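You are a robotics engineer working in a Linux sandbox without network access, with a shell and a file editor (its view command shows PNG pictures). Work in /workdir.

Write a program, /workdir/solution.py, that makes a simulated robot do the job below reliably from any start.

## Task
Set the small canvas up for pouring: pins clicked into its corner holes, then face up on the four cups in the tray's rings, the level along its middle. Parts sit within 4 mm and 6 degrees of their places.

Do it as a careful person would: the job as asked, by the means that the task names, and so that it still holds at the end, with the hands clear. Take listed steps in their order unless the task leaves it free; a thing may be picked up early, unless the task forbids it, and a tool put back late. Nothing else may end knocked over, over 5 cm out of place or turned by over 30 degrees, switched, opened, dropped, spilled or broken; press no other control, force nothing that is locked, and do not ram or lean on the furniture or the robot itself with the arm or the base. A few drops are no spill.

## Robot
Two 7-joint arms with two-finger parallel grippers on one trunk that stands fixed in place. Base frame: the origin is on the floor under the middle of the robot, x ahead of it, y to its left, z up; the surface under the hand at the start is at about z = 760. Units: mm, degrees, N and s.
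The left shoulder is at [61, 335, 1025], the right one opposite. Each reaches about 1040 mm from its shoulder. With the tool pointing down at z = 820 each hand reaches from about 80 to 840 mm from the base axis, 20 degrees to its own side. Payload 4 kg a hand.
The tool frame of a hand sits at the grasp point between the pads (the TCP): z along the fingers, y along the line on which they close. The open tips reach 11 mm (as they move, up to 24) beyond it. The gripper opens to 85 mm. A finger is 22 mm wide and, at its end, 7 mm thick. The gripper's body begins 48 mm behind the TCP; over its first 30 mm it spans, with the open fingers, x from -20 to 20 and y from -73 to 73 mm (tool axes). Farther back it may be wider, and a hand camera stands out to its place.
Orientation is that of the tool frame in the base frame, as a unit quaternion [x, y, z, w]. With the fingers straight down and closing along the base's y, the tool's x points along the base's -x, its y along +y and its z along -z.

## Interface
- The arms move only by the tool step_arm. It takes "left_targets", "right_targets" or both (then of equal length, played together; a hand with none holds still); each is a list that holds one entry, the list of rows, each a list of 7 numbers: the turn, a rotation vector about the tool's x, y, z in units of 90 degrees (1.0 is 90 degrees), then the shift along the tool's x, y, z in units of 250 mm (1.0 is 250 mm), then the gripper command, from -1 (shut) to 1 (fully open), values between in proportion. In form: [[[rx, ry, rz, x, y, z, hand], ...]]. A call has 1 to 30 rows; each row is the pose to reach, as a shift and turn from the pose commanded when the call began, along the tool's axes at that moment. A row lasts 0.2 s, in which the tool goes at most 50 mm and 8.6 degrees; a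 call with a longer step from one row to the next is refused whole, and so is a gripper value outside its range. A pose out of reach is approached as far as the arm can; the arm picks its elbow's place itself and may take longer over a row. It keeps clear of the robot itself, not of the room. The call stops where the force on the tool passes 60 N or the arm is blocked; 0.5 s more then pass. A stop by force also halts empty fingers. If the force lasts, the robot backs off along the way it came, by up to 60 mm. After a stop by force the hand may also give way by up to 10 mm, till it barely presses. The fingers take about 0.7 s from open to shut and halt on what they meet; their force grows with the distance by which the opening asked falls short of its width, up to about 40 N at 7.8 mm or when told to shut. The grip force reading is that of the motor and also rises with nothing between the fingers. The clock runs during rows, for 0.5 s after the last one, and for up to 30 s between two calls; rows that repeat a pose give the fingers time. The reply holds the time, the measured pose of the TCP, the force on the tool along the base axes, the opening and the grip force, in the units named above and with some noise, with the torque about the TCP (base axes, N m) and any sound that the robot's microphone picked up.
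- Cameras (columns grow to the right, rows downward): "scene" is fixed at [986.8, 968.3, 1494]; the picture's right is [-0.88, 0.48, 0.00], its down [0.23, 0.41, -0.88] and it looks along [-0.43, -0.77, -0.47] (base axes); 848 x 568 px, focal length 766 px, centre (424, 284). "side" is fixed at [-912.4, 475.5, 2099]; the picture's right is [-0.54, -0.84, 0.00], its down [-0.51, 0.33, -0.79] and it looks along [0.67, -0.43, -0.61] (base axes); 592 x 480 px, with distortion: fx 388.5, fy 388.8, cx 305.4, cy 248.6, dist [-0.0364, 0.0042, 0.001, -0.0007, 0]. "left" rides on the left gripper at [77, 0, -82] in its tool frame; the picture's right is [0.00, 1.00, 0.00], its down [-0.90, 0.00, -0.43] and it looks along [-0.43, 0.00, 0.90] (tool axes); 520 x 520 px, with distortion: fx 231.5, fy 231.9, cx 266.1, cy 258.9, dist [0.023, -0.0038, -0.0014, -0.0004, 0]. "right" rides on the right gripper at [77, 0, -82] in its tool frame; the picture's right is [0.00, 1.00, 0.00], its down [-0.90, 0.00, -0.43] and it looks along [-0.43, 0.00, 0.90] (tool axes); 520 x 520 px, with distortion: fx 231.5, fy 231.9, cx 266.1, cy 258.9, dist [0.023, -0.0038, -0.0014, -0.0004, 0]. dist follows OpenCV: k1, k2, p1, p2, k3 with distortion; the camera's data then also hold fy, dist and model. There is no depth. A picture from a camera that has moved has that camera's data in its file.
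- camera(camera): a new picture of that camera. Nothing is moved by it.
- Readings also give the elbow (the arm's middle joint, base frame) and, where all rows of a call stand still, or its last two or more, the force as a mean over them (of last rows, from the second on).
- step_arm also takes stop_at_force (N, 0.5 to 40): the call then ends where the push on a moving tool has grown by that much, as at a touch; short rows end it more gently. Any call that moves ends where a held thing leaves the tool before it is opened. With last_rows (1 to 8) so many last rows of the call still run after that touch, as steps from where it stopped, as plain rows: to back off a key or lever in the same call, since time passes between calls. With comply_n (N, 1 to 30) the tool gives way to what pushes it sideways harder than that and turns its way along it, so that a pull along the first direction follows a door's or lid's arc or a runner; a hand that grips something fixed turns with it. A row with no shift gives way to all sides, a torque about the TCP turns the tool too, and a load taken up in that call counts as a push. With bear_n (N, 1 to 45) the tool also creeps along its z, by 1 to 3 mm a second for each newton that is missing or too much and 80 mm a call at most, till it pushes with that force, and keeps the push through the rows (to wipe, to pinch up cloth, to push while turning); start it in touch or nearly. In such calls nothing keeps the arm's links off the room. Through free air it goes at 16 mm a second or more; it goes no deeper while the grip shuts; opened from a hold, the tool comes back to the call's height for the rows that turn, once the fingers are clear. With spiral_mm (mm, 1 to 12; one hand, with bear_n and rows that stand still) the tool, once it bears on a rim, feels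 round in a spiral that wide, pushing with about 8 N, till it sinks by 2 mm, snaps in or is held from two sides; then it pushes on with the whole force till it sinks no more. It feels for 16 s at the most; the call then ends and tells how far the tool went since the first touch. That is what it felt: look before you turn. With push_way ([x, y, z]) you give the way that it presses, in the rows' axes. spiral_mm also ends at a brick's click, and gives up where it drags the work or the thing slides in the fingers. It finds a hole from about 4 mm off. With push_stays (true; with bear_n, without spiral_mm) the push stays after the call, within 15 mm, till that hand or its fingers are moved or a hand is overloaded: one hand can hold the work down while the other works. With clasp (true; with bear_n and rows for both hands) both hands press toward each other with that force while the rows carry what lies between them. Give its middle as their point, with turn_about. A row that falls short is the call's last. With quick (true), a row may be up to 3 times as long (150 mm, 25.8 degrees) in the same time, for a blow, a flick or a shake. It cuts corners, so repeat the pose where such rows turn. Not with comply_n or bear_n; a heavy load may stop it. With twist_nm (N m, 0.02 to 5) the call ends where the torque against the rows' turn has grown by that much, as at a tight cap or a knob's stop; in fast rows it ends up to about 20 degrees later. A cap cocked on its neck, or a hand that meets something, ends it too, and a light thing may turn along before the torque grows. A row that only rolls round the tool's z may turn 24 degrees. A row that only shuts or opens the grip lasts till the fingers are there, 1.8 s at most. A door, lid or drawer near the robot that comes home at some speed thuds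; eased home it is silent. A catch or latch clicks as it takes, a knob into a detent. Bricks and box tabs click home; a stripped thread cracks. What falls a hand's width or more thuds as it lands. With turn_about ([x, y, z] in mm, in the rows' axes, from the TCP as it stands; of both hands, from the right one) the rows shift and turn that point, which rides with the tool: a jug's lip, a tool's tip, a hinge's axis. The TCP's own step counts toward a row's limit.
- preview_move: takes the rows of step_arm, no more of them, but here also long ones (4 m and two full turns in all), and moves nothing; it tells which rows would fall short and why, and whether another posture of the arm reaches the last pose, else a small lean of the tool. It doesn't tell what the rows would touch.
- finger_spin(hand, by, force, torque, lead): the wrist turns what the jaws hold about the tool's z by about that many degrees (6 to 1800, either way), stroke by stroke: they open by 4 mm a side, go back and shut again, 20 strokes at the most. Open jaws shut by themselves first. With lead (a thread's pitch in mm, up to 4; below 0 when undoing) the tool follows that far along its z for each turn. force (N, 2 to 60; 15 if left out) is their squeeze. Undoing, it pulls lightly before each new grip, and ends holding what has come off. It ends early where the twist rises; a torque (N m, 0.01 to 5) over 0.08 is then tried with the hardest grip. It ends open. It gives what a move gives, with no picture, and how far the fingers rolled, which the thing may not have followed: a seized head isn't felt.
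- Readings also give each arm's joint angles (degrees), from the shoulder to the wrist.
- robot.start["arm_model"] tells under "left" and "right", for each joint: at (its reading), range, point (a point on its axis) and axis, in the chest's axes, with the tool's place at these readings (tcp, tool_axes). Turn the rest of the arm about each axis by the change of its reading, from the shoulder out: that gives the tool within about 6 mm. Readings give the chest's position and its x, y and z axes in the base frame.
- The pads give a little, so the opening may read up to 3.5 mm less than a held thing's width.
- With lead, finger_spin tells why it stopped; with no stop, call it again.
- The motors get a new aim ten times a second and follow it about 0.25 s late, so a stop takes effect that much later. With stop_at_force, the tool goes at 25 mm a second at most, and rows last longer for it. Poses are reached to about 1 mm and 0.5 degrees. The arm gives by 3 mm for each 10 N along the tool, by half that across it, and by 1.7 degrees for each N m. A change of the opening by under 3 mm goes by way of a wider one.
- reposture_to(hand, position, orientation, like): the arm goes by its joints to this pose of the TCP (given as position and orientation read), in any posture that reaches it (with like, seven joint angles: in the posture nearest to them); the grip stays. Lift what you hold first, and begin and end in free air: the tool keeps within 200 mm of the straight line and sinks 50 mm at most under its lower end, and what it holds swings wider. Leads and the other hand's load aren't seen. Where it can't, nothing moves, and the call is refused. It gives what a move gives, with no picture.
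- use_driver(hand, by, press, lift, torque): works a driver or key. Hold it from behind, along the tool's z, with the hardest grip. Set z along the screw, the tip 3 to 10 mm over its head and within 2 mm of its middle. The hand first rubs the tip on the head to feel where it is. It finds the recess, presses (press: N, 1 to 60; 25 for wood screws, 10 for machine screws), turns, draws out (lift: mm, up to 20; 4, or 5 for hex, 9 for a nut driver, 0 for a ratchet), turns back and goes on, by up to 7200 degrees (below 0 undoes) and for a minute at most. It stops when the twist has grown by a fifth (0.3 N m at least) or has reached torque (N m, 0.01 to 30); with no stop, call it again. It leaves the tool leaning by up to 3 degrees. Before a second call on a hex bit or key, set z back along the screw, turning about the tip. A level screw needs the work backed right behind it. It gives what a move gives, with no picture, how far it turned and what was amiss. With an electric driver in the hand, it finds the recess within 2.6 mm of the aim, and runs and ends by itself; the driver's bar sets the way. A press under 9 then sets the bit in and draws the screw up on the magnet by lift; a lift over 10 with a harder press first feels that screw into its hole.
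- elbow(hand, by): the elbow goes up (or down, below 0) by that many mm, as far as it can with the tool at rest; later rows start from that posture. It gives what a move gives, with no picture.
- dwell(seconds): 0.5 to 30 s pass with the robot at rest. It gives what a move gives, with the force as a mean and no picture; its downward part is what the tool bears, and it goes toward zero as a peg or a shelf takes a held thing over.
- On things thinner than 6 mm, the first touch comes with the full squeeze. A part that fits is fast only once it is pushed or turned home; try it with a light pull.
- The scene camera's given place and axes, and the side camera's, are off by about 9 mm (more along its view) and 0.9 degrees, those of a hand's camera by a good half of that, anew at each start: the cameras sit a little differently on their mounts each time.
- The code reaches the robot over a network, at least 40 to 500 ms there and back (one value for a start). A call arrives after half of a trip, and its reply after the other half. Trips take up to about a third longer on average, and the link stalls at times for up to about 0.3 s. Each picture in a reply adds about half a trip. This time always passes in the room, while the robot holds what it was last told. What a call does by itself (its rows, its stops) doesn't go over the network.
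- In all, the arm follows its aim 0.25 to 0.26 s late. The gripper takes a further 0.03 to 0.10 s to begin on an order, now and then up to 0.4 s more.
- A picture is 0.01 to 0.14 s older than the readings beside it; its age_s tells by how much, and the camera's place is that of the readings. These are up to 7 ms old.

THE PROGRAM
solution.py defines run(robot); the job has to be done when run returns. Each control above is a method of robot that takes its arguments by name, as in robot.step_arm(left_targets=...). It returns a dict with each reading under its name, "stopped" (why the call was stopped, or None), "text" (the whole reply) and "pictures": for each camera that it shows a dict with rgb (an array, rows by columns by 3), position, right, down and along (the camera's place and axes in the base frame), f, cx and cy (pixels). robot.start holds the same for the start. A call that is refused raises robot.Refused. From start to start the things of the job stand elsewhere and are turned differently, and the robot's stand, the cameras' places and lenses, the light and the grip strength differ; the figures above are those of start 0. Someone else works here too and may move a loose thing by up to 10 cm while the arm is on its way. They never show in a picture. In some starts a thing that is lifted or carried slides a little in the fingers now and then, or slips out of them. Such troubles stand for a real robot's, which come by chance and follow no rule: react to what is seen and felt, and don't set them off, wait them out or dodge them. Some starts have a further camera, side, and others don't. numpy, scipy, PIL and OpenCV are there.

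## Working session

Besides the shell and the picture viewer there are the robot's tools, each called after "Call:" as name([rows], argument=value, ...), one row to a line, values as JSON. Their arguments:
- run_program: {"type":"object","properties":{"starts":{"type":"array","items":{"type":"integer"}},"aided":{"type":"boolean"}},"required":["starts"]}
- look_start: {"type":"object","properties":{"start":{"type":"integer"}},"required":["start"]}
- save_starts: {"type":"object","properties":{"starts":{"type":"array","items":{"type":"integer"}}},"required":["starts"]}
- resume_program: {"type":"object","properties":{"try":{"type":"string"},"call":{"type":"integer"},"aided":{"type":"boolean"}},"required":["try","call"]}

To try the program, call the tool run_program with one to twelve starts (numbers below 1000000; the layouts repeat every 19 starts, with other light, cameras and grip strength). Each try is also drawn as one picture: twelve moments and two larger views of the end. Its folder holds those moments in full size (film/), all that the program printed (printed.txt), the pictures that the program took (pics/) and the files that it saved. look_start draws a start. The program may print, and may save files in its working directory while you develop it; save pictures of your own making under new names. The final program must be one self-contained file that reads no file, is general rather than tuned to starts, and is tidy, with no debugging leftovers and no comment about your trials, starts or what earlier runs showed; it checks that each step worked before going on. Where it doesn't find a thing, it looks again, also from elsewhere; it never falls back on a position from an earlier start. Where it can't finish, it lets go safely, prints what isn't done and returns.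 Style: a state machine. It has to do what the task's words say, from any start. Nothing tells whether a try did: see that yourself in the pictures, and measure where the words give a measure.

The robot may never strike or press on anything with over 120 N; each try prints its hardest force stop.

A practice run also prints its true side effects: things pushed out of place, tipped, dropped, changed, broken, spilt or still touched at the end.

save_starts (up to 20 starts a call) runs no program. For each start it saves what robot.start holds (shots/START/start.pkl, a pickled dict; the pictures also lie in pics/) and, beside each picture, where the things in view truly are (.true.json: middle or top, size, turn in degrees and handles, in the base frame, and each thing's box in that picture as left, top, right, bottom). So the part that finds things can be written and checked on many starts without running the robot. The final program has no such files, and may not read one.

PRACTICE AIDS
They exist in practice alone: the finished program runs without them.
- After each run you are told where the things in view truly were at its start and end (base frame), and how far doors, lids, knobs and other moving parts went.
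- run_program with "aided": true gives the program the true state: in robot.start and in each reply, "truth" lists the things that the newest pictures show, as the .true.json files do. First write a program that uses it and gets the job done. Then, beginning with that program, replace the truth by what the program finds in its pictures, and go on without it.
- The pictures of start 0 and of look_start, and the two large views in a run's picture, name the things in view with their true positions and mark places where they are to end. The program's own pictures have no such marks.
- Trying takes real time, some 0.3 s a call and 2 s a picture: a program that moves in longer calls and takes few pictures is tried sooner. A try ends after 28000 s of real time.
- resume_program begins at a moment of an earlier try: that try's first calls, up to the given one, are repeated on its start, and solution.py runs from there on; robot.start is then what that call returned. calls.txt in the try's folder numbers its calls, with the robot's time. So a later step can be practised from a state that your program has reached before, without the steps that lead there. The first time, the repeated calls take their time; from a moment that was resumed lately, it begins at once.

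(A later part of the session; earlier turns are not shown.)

View /workdir/v/a.png

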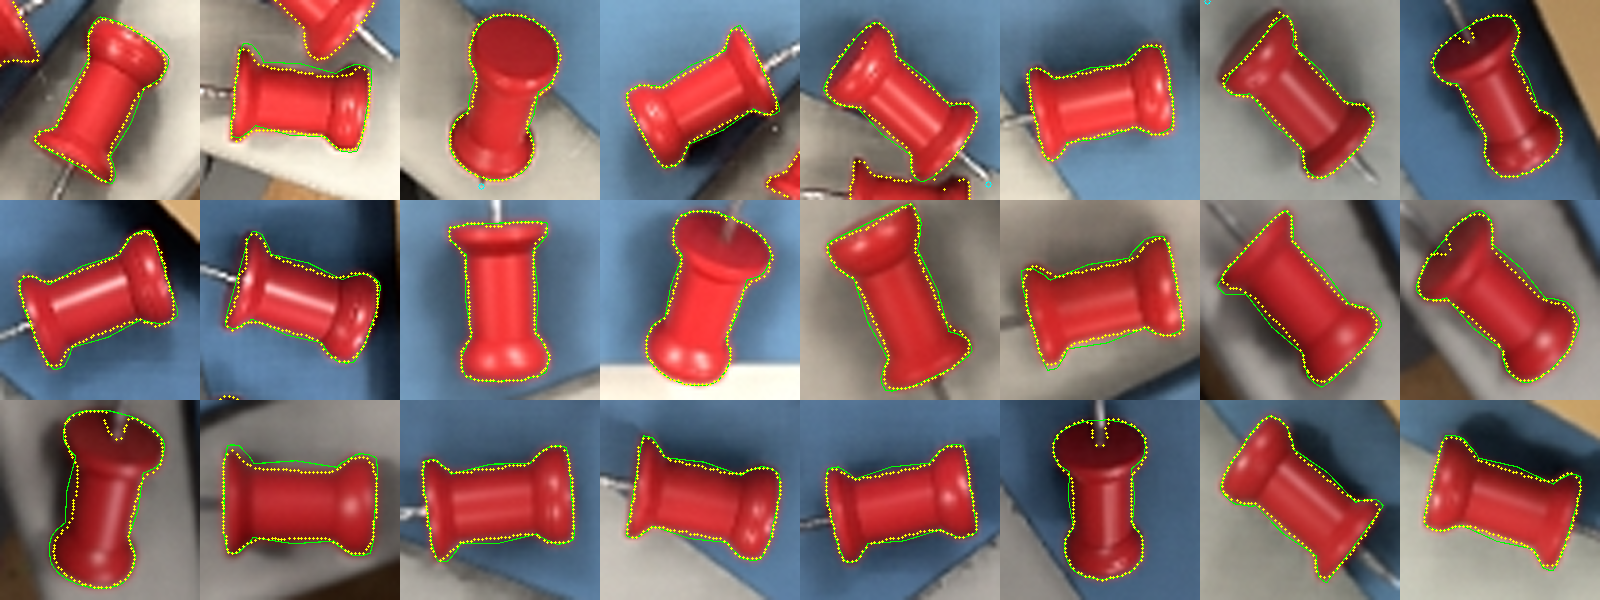

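```bash
cd /workdir; ls; wc -l src/*; cat src/00_head.py src/a_geom.py src/b_kin.py src/c_room.py
```

```text
__pycache__
cal0.pkl
dev.py
lib.py
mont.py
mount0.pkl
mounts.pkl
pics
runs
shots
solution.py
src
start0
t1.py
t10.py
t11.py
t12.py
t13.py
t14.py
t15.py
t16.py
t17.py
t18.py
t2.py
t3.py
t3b.py
t4.py
t5.py
t6.py
t7.py
t8.py
t9.py
v
    8 src/00_head.py
  101 src/a_geom.py
   79 src/b_kin.py
   58 src/c_room.py
  163 src/d_view.py
  120 src/e_fit.py
  131 src/f_things.py
   92 src/g_pin.py
  170 src/h_arm.py
  922 total
from functools import cached_property, lru_cache

import cv2
import numpy as np
from scipy import ndimage
from scipy.optimize import least_squares
from scipy.spatial.transform import Rotation

# ---------------------------------------------------------------- geometry

UP = np.array([0.0, 0.0, 1.0])


def unit(v):
    v = np.asarray(v, float)
    return v / np.maximum(np.linalg.norm(v, axis=-1, keepdims=True), 1e-12)


def turn(axis, degrees):
    """Rotation matrices about one axis, by one angle or an array of them."""
    return Rotation.from_rotvec(np.multiply.outer(np.radians(degrees), unit(axis))).as_matrix()


def rot_y(degrees):
    return turn([0, 1, 0], degrees)


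def rot_z(degrees):
    return turn(UP, degrees)


def rotvec(matrix):
    """Rotation vector in degrees."""
    return Rotation.from_matrix(matrix).as_rotvec(degrees=True)


def heading(degrees):
    a = np.radians(degrees)
    return np.stack([np.cos(a), np.sin(a), np.zeros_like(a)], -1)


def azimuth(v):
    return float(np.degrees(np.arctan2(v[1], v[0])))


def wrap(degrees, period=360.0):
    return (degrees + period / 2) % period - period / 2


def angle_between(a, b):
    return float(np.degrees(np.arccos(np.clip(unit(a) @ unit(b), -1, 1))))


def align(a, b):
    """The smallest rotation that takes direction a to direction b."""
    return Rotation.align_vectors([unit(b)], [unit(a)])[0].as_matrix()


def hand_down(yaw, lean=0.0):
    """Tool axes with the camera on the side of `yaw`; a positive lean lifts the camera's side."""
    return rot_z(yaw) @ np.diag([1.0, -1.0, -1.0]) @ rot_y(lean)


class Pose:
    """A rigid frame: place p and axes R (columns)."""

    def __init__(self, p=(0, 0, 0), R=None):
        self.p = np.array(p, float)
        self.R = np.eye(3) if R is None else np.array(R, float)

    def __matmul__(self, other):
        return Pose(self.p + self.R @ other.p, self.R @ other.R)

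    def inv(self):
        return Pose(-self.R.T @ self.p, self.R.T)

    def out(self, points):
        """Own coordinates to outer ones."""
        return np.asarray(points, float) @ self.R.T + self.p

    def into(self, points):
        return (np.asarray(points, float) - self.p) @ self.R

    def shifted(self, by):
        return Pose(self.p + by, self.R)

    def raised(self, height):
        return self.shifted(height * UP)

    def back(self, distance):
        return self.shifted(-distance * self.R[:, 2])

    def nudged(self, x):
        """Shifted (mm) and turned (degrees) in its own axes by the six numbers x."""
        return self @ Pose(x[:3], Rotation.from_rotvec(x[3:], degrees=True).as_matrix())

    def gap(self, other):
        """Distance in mm and angle in degrees."""
        return np.linalg.norm(self.p - other.p), np.linalg.norm(rotvec(self.R.T @ other.R))

    def toward(self, other, share):
        w = rotvec(self.R.T @ other.R) * share
        return Pose(self.p + share * (other.p - self.p), self.R @ Rotation.from_rotvec(w, degrees=True).as_matrix())

    @property
    def yaw(self):
        return azimuth(self.R[:, 0])


# ---------------------------------------------------------------- kinematics

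class Kinematics:
    """One arm as a ball shoulder, a hinged elbow and a ball wrist."""

    SWIVELS = np.arange(-30.0, 31.0, 7.5)

    def __init__(self, model, chest):
        self.chest = chest
        self.at = np.array(model["at"], float)
        self.low, self.high = np.array(model["range"], float).T
        self.points = np.array(model["point"], float)
        self.axes = unit(model["axis"])
        self.tool = Pose(model["tcp"], Rotation.from_matrix(np.array(model["tool_axes"]).T).as_matrix())
        links = self._links(np.zeros(7))
        points = np.array([link.out(p) for link, p in zip(links, self.points)])
        axes = np.array([link.R @ a for link, a in zip(links, self.axes)])
        straight = links[-1] @ self.tool
        self.signs = np.sign(axes[np.arange(7), [2, 1, 2, 1, 2, 1, 2]])
        self.shoulder = np.append(points[0, :2], points[1, 2])
        self.upper, self.fore = points[3, 2] - points[1, 2], points[5, 2] - points[3, 2]
        self.hand_length = straight.p[2] - points[5, 2]
        self.straight_axes = straight.R

    def _links(self, q):
        frame, links = Pose(), []
        for point, axis, by in zip(self.points, self.axes, q - self.at):
            R = turn(axis, by)
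            frame = frame @ Pose(point - R @ point, R)
            links.append(frame)
        return links

    def forward(self, q):
        return self.chest @ self._links(q)[-1] @ self.tool

    def postures(self, pose):
        """Joint angles that reach the pose, one set for each swivel of the elbow."""
        pose = self.chest.inv() @ pose
        span = pose.p - self.hand_length * pose.R[:, 2] - self.shoulder
        length = np.linalg.norm(span)
        if not abs(self.upper - self.fore) < length < self.upper + self.fore - 8:
            return None
        way = span / length
        rise = unit(UP - way[2] * way)
        swivel = np.radians(self.SWIVELS)[:, None]
        out = np.cos(swivel) * rise + np.sin(swivel) * np.cross(way, rise)
        along = (self.upper ** 2 - self.fore ** 2 + length ** 2) / (2 * length)
        upper = unit(along * way + np.sqrt(self.upper ** 2 - along ** 2) * out)
        fore = unit(span - self.upper * upper)
        hinge = unit(np.cross(upper, fore))
        bend = np.degrees(np.arccos(np.clip((upper * fore).sum(1), -1, 1)))
        shoulder = self._zyz(np.stack([np.cross(hinge, upper), hinge, upper], -1))
        shoulder = np.where(np.abs(shoulder[:, 2:]) > 90, shoulder * [1, -1, 1] + [180, 0, 180], shoulder)
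        forearm = np.stack([np.cross(hinge, fore), hinge, fore], -1)
        wrist = self._zyz(forearm.transpose(0, 2, 1) @ pose.R @ self.straight_axes.T)
        return wrap(np.c_[shoulder, bend, wrist] * self.signs)

    @staticmethod
    def _zyz(R):
        return np.degrees(np.c_[np.arctan2(R[:, 1, 2], R[:, 0, 2]), np.arccos(np.clip(R[:, 2, 2], -1, 1)),
                                np.arctan2(R[:, 2, 1], -R[:, 2, 0])])

    def margins(self, q):
        """Degrees left to the nearest end of a joint, or to a wrist that is too straight."""
        return np.minimum(np.minimum(q - self.low, self.high - q).min(-1), q[..., 5] - 10)

    def plan(self, poses):
        """The best posture in which to run through the poses: how easy it is, and its joint angles at each."""
        sets = [self.postures(pose) for pose in poses]
        if any(q is None for q in sets):
            return -np.inf, None
        sets = np.array(sets)
        margins = self.margins(sets).min(0)
        smooth = np.abs(np.diff(sets, axis=0)).max((0, 2), initial=0) < 150
        ease = np.where((margins > 5) & smooth, np.minimum(margins, 30) - 0.4 * np.abs(self.SWIVELS), -np.inf)
        best = int(np.argmax(ease))
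        return (ease[best], sets[:, best]) if np.isfinite(ease[best]) else (-np.inf, None)


# ---------------------------------------------------------------- room to move

TABLE_Z, BOARD_Z = 760.0, 768.0
OPEN = 85.0


def grid(*axes):
    return np.stack(np.meshgrid(*axes, indexing="ij"), -1).reshape(-1, len(axes)).astype(float)


def tip_reach(opening):
    """How far the fingertips stand out beyond the TCP."""
    return float(np.interp(opening, [0, 18, 30, 45, 65, 85], [23.9, 24.2, 23.3, 21.8, 17.6, 11.0]))


def finger_points(opening):
    """Points on the skin of the finger on the tool's +y side."""
    tip, inner = tip_reach(opening), opening / 2
    return np.vstack([grid(np.array([-1, -0.35, 0.35, 1]) * half, [inner, inner + thick], [tip - depth])
                      for depth, half, thick in ((0, 11, 7), (6, 11, 8), (11, 11, 12), (22, 11, 13), (33, 14, 17),
                                                 (45, 17, 31))]
                     + [grid([-19, 0, 19], [inner / 2, 64 + opening / 9], [-58, -75])])


@lru_cache(maxsize=None)
def hand_points(opening):
    """Points on the skin of hand and wrist, in the tool's frame."""
    side = [finger_points(opening), grid([-20, 0, 20], [0, 20], [-48]),
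            grid([-56, -32], [0, 16], [-83, -120]), grid([64, 88], [0, 14], [-83]), grid([100], [0, 14], [-104]),
            grid([60, 85], [0, 25, 48], [-140, -172])]
    round_side = heading(np.arange(0, 181, 30.0))
    side += [radius * round_side + [0, 0, z] for z, radius in ((-103, 38), (-165, 40), (-230, 46), (-320, 55))]
    side = np.vstack(side)
    return np.vstack([side, side * [1, -1, 1]])


class Block:
    """An upright prism that stands on the table: a rectangle (half sizes) grown by a radius."""

    def __init__(self, centre, yaw, half, top, radius=0.0):
        self.frame, self.half = Pose([*centre[:2], top], rot_z(yaw)), np.array(half, float)
        self.radius = radius

    def distance(self, points):
        own = self.frame.into(points)
        across = self._outside(np.abs(own[..., :2]) - self.half) - self.radius
        return self._outside(np.stack([across, own[..., 2]], -1))

    @staticmethod
    def _outside(excess):
        return np.linalg.norm(np.maximum(excess, 0), axis=-1) + np.minimum(excess.max(-1), 0)


def clearance(blocks, points):
    """The least distance from the points to the table or a block."""
    return min([points[..., 2].min() - TABLE_Z] + [block.distance(points).min() for block in blocks])
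```

```bash
cd /workdir; cat src/d_view.py src/e_fit.py
```

```text
# ---------------------------------------------------------------- pictures

CAMERA_PLACE = np.array([77.0, 0.0, -81.0])
CAMERA_AXES = Rotation.from_matrix(np.array([[0, 1, 0], [-0.9026, 0, -0.4304], [-0.4304, 0, 0.9026]]).T).as_matrix()


def sample(image, pixels):
    pixels = np.asarray(pixels)
    return ndimage.map_coordinates(image, [pixels[..., 1], pixels[..., 0]], order=1, mode="nearest")


def ramp(values, zero, one):
    return np.clip((values - zero) / (one - zero), 0, 1)


def peak_offset(left, middle, right):
    """Where a parabola through three evenly spaced values has its top."""
    return np.clip(0.5 * (left - right) / np.minimum(left - 2 * middle + right, -1e-6), -1, 1)


class View:
    """One picture of a hand camera. `mount` holds that camera's six corrections and is shared."""

    def __init__(self, picture, tcp, mount, opening):
        self.rgb = np.asarray(picture["rgb"])
        axes = np.array([picture["right"], picture["down"], picture["along"]], float).T
        self.tool = Pose(tcp, Rotation.from_matrix(axes).as_matrix() @ CAMERA_AXES.T)
        self.mount, self.opening = mount, opening
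        self.focal = np.array([picture["f"], picture.get("fy", picture["f"])], float)
        self.centre = np.array([picture["cx"], picture["cy"]], float)
        self.dist = np.array(picture.get("dist", np.zeros(5)), float)
        self.size = np.array(self.rgb.shape[1::-1])
        self.tone, self.colour = lru_cache(self._tone), lru_cache(self._colour)

    @property
    def eye(self):
        return self.tool @ Pose(CAMERA_PLACE, CAMERA_AXES).nudged(self.mount)

    def project(self, points):
        c = self.eye.into(points)
        depth = np.maximum(c[..., 2], 1.0)
        x, y = np.clip(c[..., 0] / depth, -1.8, 1.8), np.clip(c[..., 1] / depth, -1.8, 1.8)
        k1, k2, p1, p2, k3 = self.dist
        r2 = x * x + y * y
        radial = 1 + r2 * (k1 + r2 * (k2 + r2 * k3))
        u = x * radial + 2 * p1 * x * y + p2 * (r2 + 2 * x * x)
        v = y * radial + 2 * p2 * x * y + p1 * (r2 + 2 * y * y)
        return np.stack([u, v], -1) * self.focal + self.centre

    def rays(self, pixels):
        """Lines of sight in the base frame."""
        if len(pixels) == 0:
            return np.zeros((0, 3))
        xy = cv2.undistortPoints(((pixels - self.centre) / self.focal)[:, None], np.eye(3), self.dist)[:, 0]
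        return unit(np.c_[xy, np.ones(len(xy))]) @ self.eye.R.T

    def inside(self, pixels, border=3):
        return ((pixels >= border) & (pixels < self.size - 1 - border)).all(-1)

    def sees(self, pixels):
        """Which pixels lie in the picture and are not hidden by the hand itself."""
        return self.inside(pixels) & (sample(self.open_sight, pixels) > 0.9)

    @cached_property
    def open_sight(self):
        sight, finger = np.ones(self.rgb.shape[:2], np.float32), finger_points(self.opening)
        for part in (finger, finger * [1, -1, 1], grid([-20, 20], [-45, 45], [-46, -80])):
            corners = np.round(self.project(self.tool.out(part))).astype(np.int32)
            cv2.fillConvexPoly(sight, cv2.convexHull(corners), 0.0)
        return cv2.erode(sight, np.ones((5, 5), np.uint8))

    @cached_property
    def planes(self):
        return cv2.GaussianBlur(self.rgb.astype(np.float32), (0, 0), 0.7).transpose(2, 0, 1).copy()

    @property
    def tints(self):
        """Warmth (how far red leads over blue), and hue from 0 (red) to 1 (yellow)."""
        r, g, b = self.planes
        return (r - b) / (r + 20), (g - b) / np.maximum(r - b, 1)

    def _tone(self, name):
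        """A grey picture in which things of one colour stand out bright."""
        r, g, b = self.planes
        return {"white": lambda: r, "dark": lambda: -g, "warm": lambda: r - b, "wood": lambda: -b, "blue": lambda: -r,
                "red": lambda: r - g, "yellow": lambda: 200 * (g - b) / (g + b + 60)}[name]()

    def _colour(self, name):
        """From 0 to 1, how surely each pixel has that colour."""
        warmth, hue = self.tints
        r, g, b = self.planes
        return {"orange": lambda: ramp(warmth, 0.1, 0.3) * ramp(hue, 0.05, 0.12) * ramp(hue, 0.62, 0.5),
                "wood": lambda: ramp(warmth, 0.1, 0.3) * ramp(hue, 0.3, 0.45) * ramp(warmth, 0.7, 0.6),
                "yellow": lambda: ramp(warmth, 0.45, 0.6) * ramp(hue, 0.62, 0.72),
                "green": lambda: ramp((g - b) / (g + 20), 0.3, 0.45) * ramp((g - r) / (g + 20), 0.0, 0.08),
                "blue": lambda: ramp(warmth, -0.12, -0.25),
                "red": lambda: ramp((r - g) / (r + 20), 0.26, 0.4) * ramp(warmth, 0.2, 0.3) * ramp(hue, 0.18, 0.1),
                }[name]()

    @cached_property
    def red_outline(self):
        """Pixels on the rims of red things, moved to where the red falls off most steeply."""
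        mask = (self.colour("red") > 0.5).astype(np.uint8)
        contours = cv2.findContours(mask, cv2.RETR_EXTERNAL, cv2.CHAIN_APPROX_NONE)[0]
        points = np.vstack([np.zeros((0, 2))] + [c[:, 0] for c in contours if len(c) > 14])
        points = points[self.inside(points, 4)]
        soft = cv2.GaussianBlur(mask.astype(np.float32), (0, 0), 1.2)
        normals = -unit(np.stack([sample(g, points) for g in np.gradient(soft)[::-1]], -1))
        steps = np.arange(-3.0, 3.6, 0.5)
        values = sample(self.tone("red"), points[:, None] + steps[:, None] * normals[:, None])
        fall = values[:, :-2] - values[:, 2:]
        best = fall[:, 1:-1].argmax(1) + 1
        left, middle, right = (fall[np.arange(len(best)), best + i] for i in (-1, 0, 1))
        shift = steps[best + 1] + 0.5 * peak_offset(left, middle, right)
        return (points + shift[:, None] * normals)[(middle >= np.maximum(left, right)) & (middle > 6)]


class Chart:
    """Pictures laid onto one level plane and seen from above."""

    CELL = 2.5

    def __init__(self, views, z, centre=(620, 0), half=(340, 660)):
        xs, ys = (np.arange(c - h, c + h, self.CELL) for c, h in zip(centre, half))
        self.places = grid(xs, ys, [z]).reshape(len(xs), len(ys), 3)
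        self.views = views
        self.pixels = [view.project(self.places).astype(np.float32) for view in views]
        self.seen = [view.sees(pixels) for view, pixels in zip(views, self.pixels)]

    def layers(self, picture_of):
        return [cv2.remap(picture_of(view), pixels, None, cv2.INTER_LINEAR)
                for view, pixels in zip(self.views, self.pixels)]

    def mean(self, layers):
        total = np.sum([layer * seen for layer, seen in zip(layers, self.seen)], 0)
        return (total / np.maximum(np.sum(self.seen, 0), 1)).astype(np.float32)

    def colour(self, name):
        return self.mean(self.layers(lambda view: view.colour(name)))

    def peaks(self, image, least):
        """Places where the image is brightest in its neighbourhood, the brightest first."""
        tops = (image == ndimage.maximum_filter(image, 9)) & (image > least)
        return self.places[tops][np.argsort(-image[tops])]

    def stencil(self, radius):
        steps = np.arange(-(radius // self.CELL), radius // self.CELL + 1) * self.CELL
        return grid(steps, steps, [0]).reshape(len(steps), len(steps), 3)

    def match(self, image, pattern, radius, yaws):
        """Where and how turned the image is bright on a pattern's first area and dark on its second."""
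        stencil, best = self.stencil(radius), (-np.inf, None)
        for yaw in yaws:
            own = np.abs(stencil @ rot_z(yaw))
            bright, dark = pattern(own[..., 0], own[..., 1])
            kernel = (bright / bright.sum() - dark / dark.sum()).astype(np.float32)
            score = cv2.filter2D(image, -1, kernel, borderType=cv2.BORDER_CONSTANT)
            cell = np.unravel_index(score.argmax(), score.shape)
            if score[cell] > best[0]:
                best = float(score[cell]), Pose(self.places[cell], rot_z(yaw))
        return best


# ---------------------------------------------------------------- fitting shapes to pictures

# A shape is a function of the eye's place in the shape's frame. It lists the edges in sight as
# (tone, edge), where an edge holds points, their tangents and points on the tone's bright side.

def circle(centre, radius, count, outward=True):
    ring = heading(np.arange(count) * 360 / count)
    return np.array([centre + radius * ring, np.cross(UP, ring), centre + (radius - 2 * outward + 1) * ring])


def line(a, b, bright, spacing=6.0):
    a, b = np.array(a, float), np.array(b, float)
    count = max(2, int(np.linalg.norm(b - a) / spacing))
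    points = a + np.linspace(0.5, count - 0.5, count)[:, None] / count * (b - a)
    return np.array([points, 0 * points + unit(b - a), points + unit(bright)])


def rectangle(half_x, half_y, z, spacing=6.0, outward=True):
    corners = np.array([[1, 1, 1], [-1, 1, 1], [-1, -1, 1], [1, -1, 1]]) * [half_x, half_y, z]
    return np.hstack([line(a, b, np.cross(UP, b - a) * (2 * outward - 1), spacing)
                      for a, b in zip(corners, np.roll(corners, -1, 0))])


def box_outline(half, eye, spacing=6.0, ends=True):
    """The edges of a box that border its faces in sight; without `ends` its x faces don't count."""
    half, edges = np.array(half, float), []
    for i, j, k in ((0, 1, 2), (1, 2, 0), (2, 0, 1)):
        for sj, sk in ((1, 1), (1, -1), (-1, 1), (-1, -1)):
            facing = [sign * eye[axis] > half[axis] and (ends or axis > 0) for axis, sign in ((j, sj), (k, sk))]
            if facing[0] != facing[1]:
                along, sides = np.eye(3)[i] * half[i], (np.eye(3)[j] * sj, np.eye(3)[k] * sk)
                middle = (sides[0] + sides[1]) * half
                edges.append(line(middle - along, middle + along, -sides[int(facing[0])], spacing))
    return np.hstack(edges) if edges else np.zeros((3, 0, 3))


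def trace(view, shape, pose, reach):
    """Look up to `reach` pixels across each edge. Gives the points, normals, pixels found and their weights."""
    found = []
    steps = np.arange(-reach - 1, reach + 1.1, 0.5)
    for tone, (points, tangents, bright) in shape(pose.into(view.eye.p)):
        pixels, ahead, inner = (view.project(pose.out(p)) for p in (points, points + 0.5 * tangents, bright))
        normals = unit(ahead - pixels)[:, ::-1] * [1, -1]
        normals *= np.where((normals * (pixels - inner)).sum(1, keepdims=True) < 0, -1, 1)
        seen = view.sees(pixels - 2 * normals) & view.sees(pixels + 2 * normals)
        points, pixels, normals = points[seen], pixels[seen], normals[seen]
        values = sample(view.tone(tone), pixels[:, None] + steps[:, None] * normals[:, None])
        fall = values[:, :-2] - values[:, 2:]
        inner_fall = fall[:, 1:-1]
        peaks = np.where((inner_fall >= fall[:, :-2]) & (inner_fall >= fall[:, 2:]), np.maximum(inner_fall, 0), 0)
        best = (np.sqrt(peaks) * np.exp(-0.6 * (steps[2:-2] / reach) ** 2)).argmax(1)
        index = np.arange(len(best))
        shift = steps[best + 2] + 0.5 * peak_offset(*(fall[index, best + i] for i in range(3)))
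        found.append((points, normals, pixels + shift[:, None] * normals, ramp(peaks[index, best], 3, 12)))
    return [np.concatenate(part) for part in zip(*found)]


def fit(shape, guess, views, slack, reaches=(8, 4, 2, 2), mount=None):
    """The pose near the guess that lays the shape's edges on those in the pictures, and the share of them that hold.

    `slack` tells how far the guess may be off, in mm and degrees along its own axes.
    A camera's `mount` that is given is corrected too.
    """
    slack = np.concatenate([slack, [] if mount is None else [6, 6, 6, 0.7, 0.7, 0.7]])
    free = np.flatnonzero(slack)

    def posed(x):
        change = np.zeros(len(slack))
        change[free] = x * slack[free]
        if mount is not None:
            mount[:] = change[6:]
        return guess.nudged(change[:6])

    def misses(x):
        pose = posed(x)
        return np.concatenate([((view.project(pose.out(points)) - pixels) * normals).sum(1)
                               for view, (points, normals, pixels, _) in zip(views, traces)])

    x = np.zeros(len(free))
    if mount is not None:
        x[-6:] = mount / slack[-6:]
    for reach in reaches:
        traces = [trace(view, shape, posed(x), reach) for view in views]
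        weights = np.concatenate([t[3] for t in traces])
        if len(weights) < 12:
            return guess, 0.0
        x = robust_solve(lambda x: misses(x) * weights, x, reach / 5)
    return posed(x), float(np.mean((np.abs(misses(x)) < 0.9) * weights))


def best_of(fits):
    """Of several (pose, merit) pairs, the one with the most merit."""
    return max(fits, key=lambda pair: pair[1], default=(None, 0.0))


def refit(shape, guess, views, slack, good=0.85):
    """Fit with an ever wider search, until the shape holds well."""
    fits = []
    for reaches in ((2.5, 2), (5, 3, 2), (9, 5, 3, 2), (16, 9, 5, 3, 2)):
        fits.append(fit(shape, guess, views, slack, reaches))
        if fits[-1][1] >= good:
            break
    return best_of(fits)


def robust_solve(residuals, x, scale, rounds=8):
    """Least squares that gives little heed to residuals beyond `scale`; x is expected within about 1 of zero."""
    for _ in range(rounds):
        now = residuals(x)
        slopes = np.array([(residuals(x + 1e-3 * e) - now) / 1e-3 for e in np.eye(len(x))]).T
        change = np.zeros(len(x))
        for _ in range(6):
            heed = slopes.T / (1 + ((now + slopes @ change) / scale) ** 2)
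            change = -np.linalg.solve(heed @ slopes + np.eye(len(x)), heed @ now + x)
        x = x + change
        if np.abs(slopes @ change).max() < 0.05:
            break
    return x
```

```bash
cd /workdir; cat src/f_things.py src/g_pin.py
```

```text
# ---------------------------------------------------------------- the things of the job

# Each thing has its frame at its middle, x along its length and z up as it normally stands.
CORNERS = grid([-85.5, 85.5], [-60, 60], [0])          # of the tray's rings and of the canvas's holes
BOARD, TRAY, CORK = np.array([380, 165, 4.0]), np.array([140, 112.5, 8.0]), np.array([95, 20, 8.0])
CANVAS, LEVEL = np.array([101.5, 76, 9.0]), np.array([75, 9, 15.0])
BAR, BORDER = 32.0, 8.0                                # widths of the canvas's frame and of the cloth on its back
FLOOR_Z, RING_Z, RING_RADIUS = 772.0, 774.3, 32.6      # the tray's floor and its rings
CUP_HALF, CUP_TOP, CUP_RIM = 25.5, 20.5, 29.0
FLAT = np.array([10, 10, 0, 0, 0, 5])                  # the slack of a thing that lies flat at a known height


def within(x, y, half, margin=0.0):
    return (x < half[0] + margin) & (y < half[1] + margin)


def tray_shape(eye):
    """The four rings, which are oval in section."""
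    core, tangents, _ = np.hstack([circle(centre + (RING_Z - BOARD_Z - TRAY[2]) * UP, RING_RADIUS, 36)
                                   for centre in CORNERS])
    across = unit(np.cross(tangents, core - eye)) * [1.95, 1.95, 3.2]
    return [("warm", np.hstack([[core + side * across, tangents, core] for side in (1, -1)]))]


def board_shape(eye):
    return [("blue", box_outline(BOARD, eye, 12))]


def cork_shape(eye):
    return [("warm", box_outline(CORK, eye))]


def canvas_back_shape(eye):
    """The canvas with its z out of the back: the wood's border and the holes."""
    holes = [circle(corner + CANVAS[2] * UP, 2.3, 8) for corner in CORNERS]
    return [("wood", rectangle(CANVAS[0] - BORDER, CANVAS[1] - BORDER, CANVAS[2], 5)), ("dark", np.hstack(holes))]


def cup_shape(eye):
    rim = circle((1 - CUP_HALF) * UP, CUP_RIM, 48)
    wall_in_sight = ((eye - rim[0]) * (rim[0] - rim[2] + 0.16 * UP)).sum(1) > 0
    return [("white", np.hstack([circle(CUP_HALF * UP, CUP_TOP, 40), rim[:, wall_in_sight]]))]


def level_shape(eye):
    edge = box_outline(LEVEL - [5, 0.6, 0.6], eye, 3.5, ends=False)
    return [("yellow", edge[:, (np.abs(edge[0, :, 0]) > 24) | (edge[0, :, 2] < 0)])]


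def find_tray(views):
    def rings(x, y):
        off = np.abs(np.hypot(x - CORNERS[-1, 0], y - CORNERS[-1, 1]) - RING_RADIUS)
        return off < 4, (off > 8) & (off < 14)

    chart = Chart(views, RING_Z, half=(300, 400))
    score, guess = chart.match(chart.colour("orange"), rings, 155, range(0, 180, 3))
    return guess.raised(BOARD_Z + TRAY[2] - RING_Z) if score > 0.08 else None


def find_board(views):
    def rim(x, y):
        return within(x, y, BOARD) & ~within(x, y, BOARD, -20), within(x, y, BOARD, 20) & ~within(x, y, BOARD)

    chart = Chart(views, BOARD_Z)
    score, guess = chart.match(chart.colour("blue"), rim, 440, range(70, 111, 2))
    return fit(board_shape, guess.raised(-BOARD[2]), views, FLAT)[0] if score > 0.3 else None


def find_canvas(views, **area):
    """The canvas lying face down."""
    def frame(x, y):
        wood = within(x, y, CANVAS, -BORDER - 1) & ~within(x, y, CANVAS, -BAR + 1)
        cloth = within(x, y, CANVAS, 2) & ~within(x, y, CANVAS, -BORDER + 1) | within(x, y, CANVAS, -BAR - 10)
        return wood, cloth

    chart = Chart(views, BOARD_Z + 2 * CANVAS[2], **area)
    score, guess = chart.match(chart.colour("wood"), frame, 132, range(0, 180, 4))
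    pose, share = fit(canvas_back_shape, guess.raised(-CANVAS[2]), views, [8, 8, 4, 2, 2, 4])
    return pose if score > 0.3 and share > 0.45 else None


def find_cork(views, canvas):
    def bar(x, y):
        return within(x, y, CORK), within(x, y, CORK, 15) & ~within(x, y, CORK, 4)

    chart = Chart(views, BOARD_Z + 2 * CORK[2])
    wood = chart.colour("wood")
    if canvas is not None:
        wood[within(*np.abs(canvas.into(chart.places))[..., :2].transpose(2, 0, 1), CANVAS)] = 0
    score, guess = chart.match(wood, bar, 120, range(0, 180, 4))
    return fit(cork_shape, guess.raised(-CORK[2]), views, FLAT)[0] if score > 0.5 else None


def fit_cup(guess, views):
    return refit(cup_shape, guess, views, [4, 4, 3, 8, 8, 0])


def find_cups(views, **area):
    """Cups that stand upside down show as bright discs, in the same place from everywhere."""
    chart = Chart(views, BOARD_Z + 2 * CUP_HALF - 2, **area)
    slopes = [np.array(np.gradient(layer)) for layer in chart.layers(lambda view: view.tone("white"))]
    slopes = [slope / (np.linalg.norm(slope, axis=0) + 8) for slope in slopes]
    stencil = chart.stencil(28)
    ring = np.exp(-((np.linalg.norm(stencil, axis=-1) - CUP_TOP) / 3) ** 2)
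    score = sum(cv2.filter2D(chart.mean([slope[i] for slope in slopes]), -1,
                             (-unit(stencil)[..., i] * ring / ring.sum()).astype(np.float32)) for i in (0, 1))
    cups = [fit_cup(Pose(place).raised(-CUP_HALF), views) for place in chart.peaks(score, 0.27)[:9]]
    return sorted(cups, key=lambda cup: -cup[1])


def find_level(views, supports=(TABLE_Z, BOARD_Z), **area):
    """The level on a surface at one of those heights, upright or on its side."""
    def bar(x, y):
        return within(x, y, [70, 11]), within(x, y, [90, 36]) & ~within(x, y, [76, 24])

    chart = Chart(views, supports[-1] + LEVEL[2], **area)
    score, guess = chart.match(chart.colour("yellow"), bar, 100, range(0, 180, 4))
    if score < 0.35:
        return None
    vial, fits = grid(range(-16, 17, 4), [0], [9]), []
    for support in supports:
        for half, roll in ((LEVEL[2], 0), (LEVEL[1], 90), (LEVEL[1], -90)):
            start = guess.nudged([0, 0, support + half - guess.p[2], roll, 0, 0])
            slack = [8, 6, 0.5, 0.3, 1, 2] if roll == 0 else [8, 0.5, 6, 0.3, 2, 1]
            pose, share = fit(level_shape, start, views, slack, (12, 6, 3, 2))
            green = max(sample(view.colour("green"), view.project(pose.out(vial))).mean() for view in views)
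            fits.append((pose, share + green))
    pose, merit = best_of(fits)
    return pose,merit


# ---------------------------------------------------------------- pins

# A pin's head is three convex pieces, each given as (place along the axis, radius) in mm.
# A pin's x runs from the knob to the needle, and its frame sits in the middle of the head.
PIN_PIECES = [np.array(piece) for piece in (
    [(-13.0, 7.9), (-11.5, 8.3), (-9.7, 8.3), (-6.2, 6.0)],
    [(-7.0, 6.0), (9.0, 6.0)],
    [(8.3, 6.0), (11.0, 8.8), (12.8, 8.8)])]
PIN_HALF, PIN_TIP, PIN_RADIUS = 13.0, 25.0, 9.0
FAN = heading(np.arange(0, 360, 12.0))[:, :2]


def miss_round(origins, rays, centre, axis, pieces):
    """By how many mm each line of sight passes a solid of revolution (below 0: it goes through)."""
    offset = origins - centre
    cos = rays @ axis
    along = unit(axis - cos[:, None] * rays)
    u, v = (offset * along).sum(1), (offset * np.cross(rays, along)).sum(1)
    sin = np.sqrt(np.maximum(1 - cos ** 2, 0))[:, None]
    reach = u[:, None] * FAN[:, 0] + v[:, None] * FAN[:, 1]
    lengthwise, crosswise = sin * FAN[:, 0], np.hypot(cos[:, None] * FAN[:, 0], FAN[:, 1])
    return np.min([(reach - np.max([s * lengthwise + r * crosswise for s, r in piece], 0)).max(1)
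                   for piece in pieces], 0)


def pin_pose(centre, axis):
    """A pin's frame, with its y level."""
    axis = unit(axis)
    return Pose(centre, rot_z(azimuth(axis)) @ rot_y(-np.degrees(np.arcsin(axis[2]))))


class PinOutlines:
    """The outlines of red things round a place, gathered from several pictures."""

    def __init__(self, views, centre, radius=24.0):
        self.views, parts = [], [np.zeros((0, 7))]
        for view in views:
            eye = view.eye
            pixel_size = np.linalg.norm(centre - eye.p) / view.focal[0]
            rays = view.rays(view.red_outline)
            rays = rays[np.linalg.norm(np.cross(rays, centre - eye.p), axis=1) < radius]
            if len(rays) > 12:
                self.views.append(view)
                parts.append(np.c_[0 * rays + eye.p, rays, np.full(len(rays), pixel_size)])
        self.origins, self.rays, self.pixel_sizes = np.split(np.vstack(parts), [3, 6], 1)

    def misses(self, pose):
        return miss_round(self.origins, self.rays, pose.p, pose.R[:, 0], PIN_PIECES) / self.pixel_sizes[:, 0]

    def fit(self, guess, slack, scales=(2.0, 0.5)):
        """The best pose near the guess, and how well it suits outlines and colour (0 to 1)."""
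        if not self.views:
            return guess, 0.0
        spread, x = np.insert(np.array(slack, float), 3, 0.0), np.zeros(6)
        for scale in scales:
            x = robust_solve(lambda x: self.misses(guess.nudged(x * spread)), x, scale, 6)
        pose = guess.nudged(x * spread)
        body = pose.out(grid([-10, -5, 0, 5, 10], [0], [0]))
        red = np.median([sample(view.colour("red"), view.project(body)).mean() for view in self.views])
        return pose, float(np.mean(np.exp(-(self.misses(pose) / 0.6) ** 2)) * min(1.0, red / 0.8))


def needle_evidence(pose, views):
    """How much a thin line stands out where the needle would be."""
    evidence = []
    for view in views:
        across = unit(np.cross(pose.R[:, 0], pose.p - view.eye.p))
        needle = pose.out(grid(np.arange(16.0, 23.5), [0], [0]))
        strip = view.project(needle[:, None] + np.arange(-3.5, 3.6, 0.5)[:, None] * across)
        values = sample(view.planes[1], strip)
        ridge = np.abs(values[:, 4:-4] - (values[:, :-8] + values[:, 8:]) / 2) - np.abs(values[:, :-8] - values[:, 8:]) / 2
        evidence.append(np.maximum(ridge.max(1), 0).mean())
    return float(np.mean(evidence))


def fit_pin(views, centre):
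    """The pose of a loose pin round a place, however it lies, and how well it suits."""
    outlines = PinOutlines(views, centre)
    axes = [*heading(np.arange(0, 180, 45.0)), UP]
    pose, _ = max((outlines.fit(pin_pose(centre, axis), [6, 6, 6, 20, 30], [2.0]) for axis in axes), key=lambda f: f[1])
    both = [outlines.fit(pin_pose(pose.p, way * pose.R[:, 0]), [3, 3, 3, 10, 10], (1.0, 0.5)) for way in (1, -1)]
    both = [(p,q,needle_evidence(p,outlines.views) if outlines.views else 0) for p,q in both]
    return both


def find_red_spots(views, **area):
    """Places just over the table that are red from wherever they are seen."""
    chart = Chart(views, BOARD_Z + 6, **area)
    red = cv2.GaussianBlur(chart.colour("red"), (0, 0), 2.0)
    return [(chart.places[cell], red[cell]) for cell in zip(*np.nonzero((red == ndimage.maximum_filter(red, 9)) & (red > 0.15)))]
```

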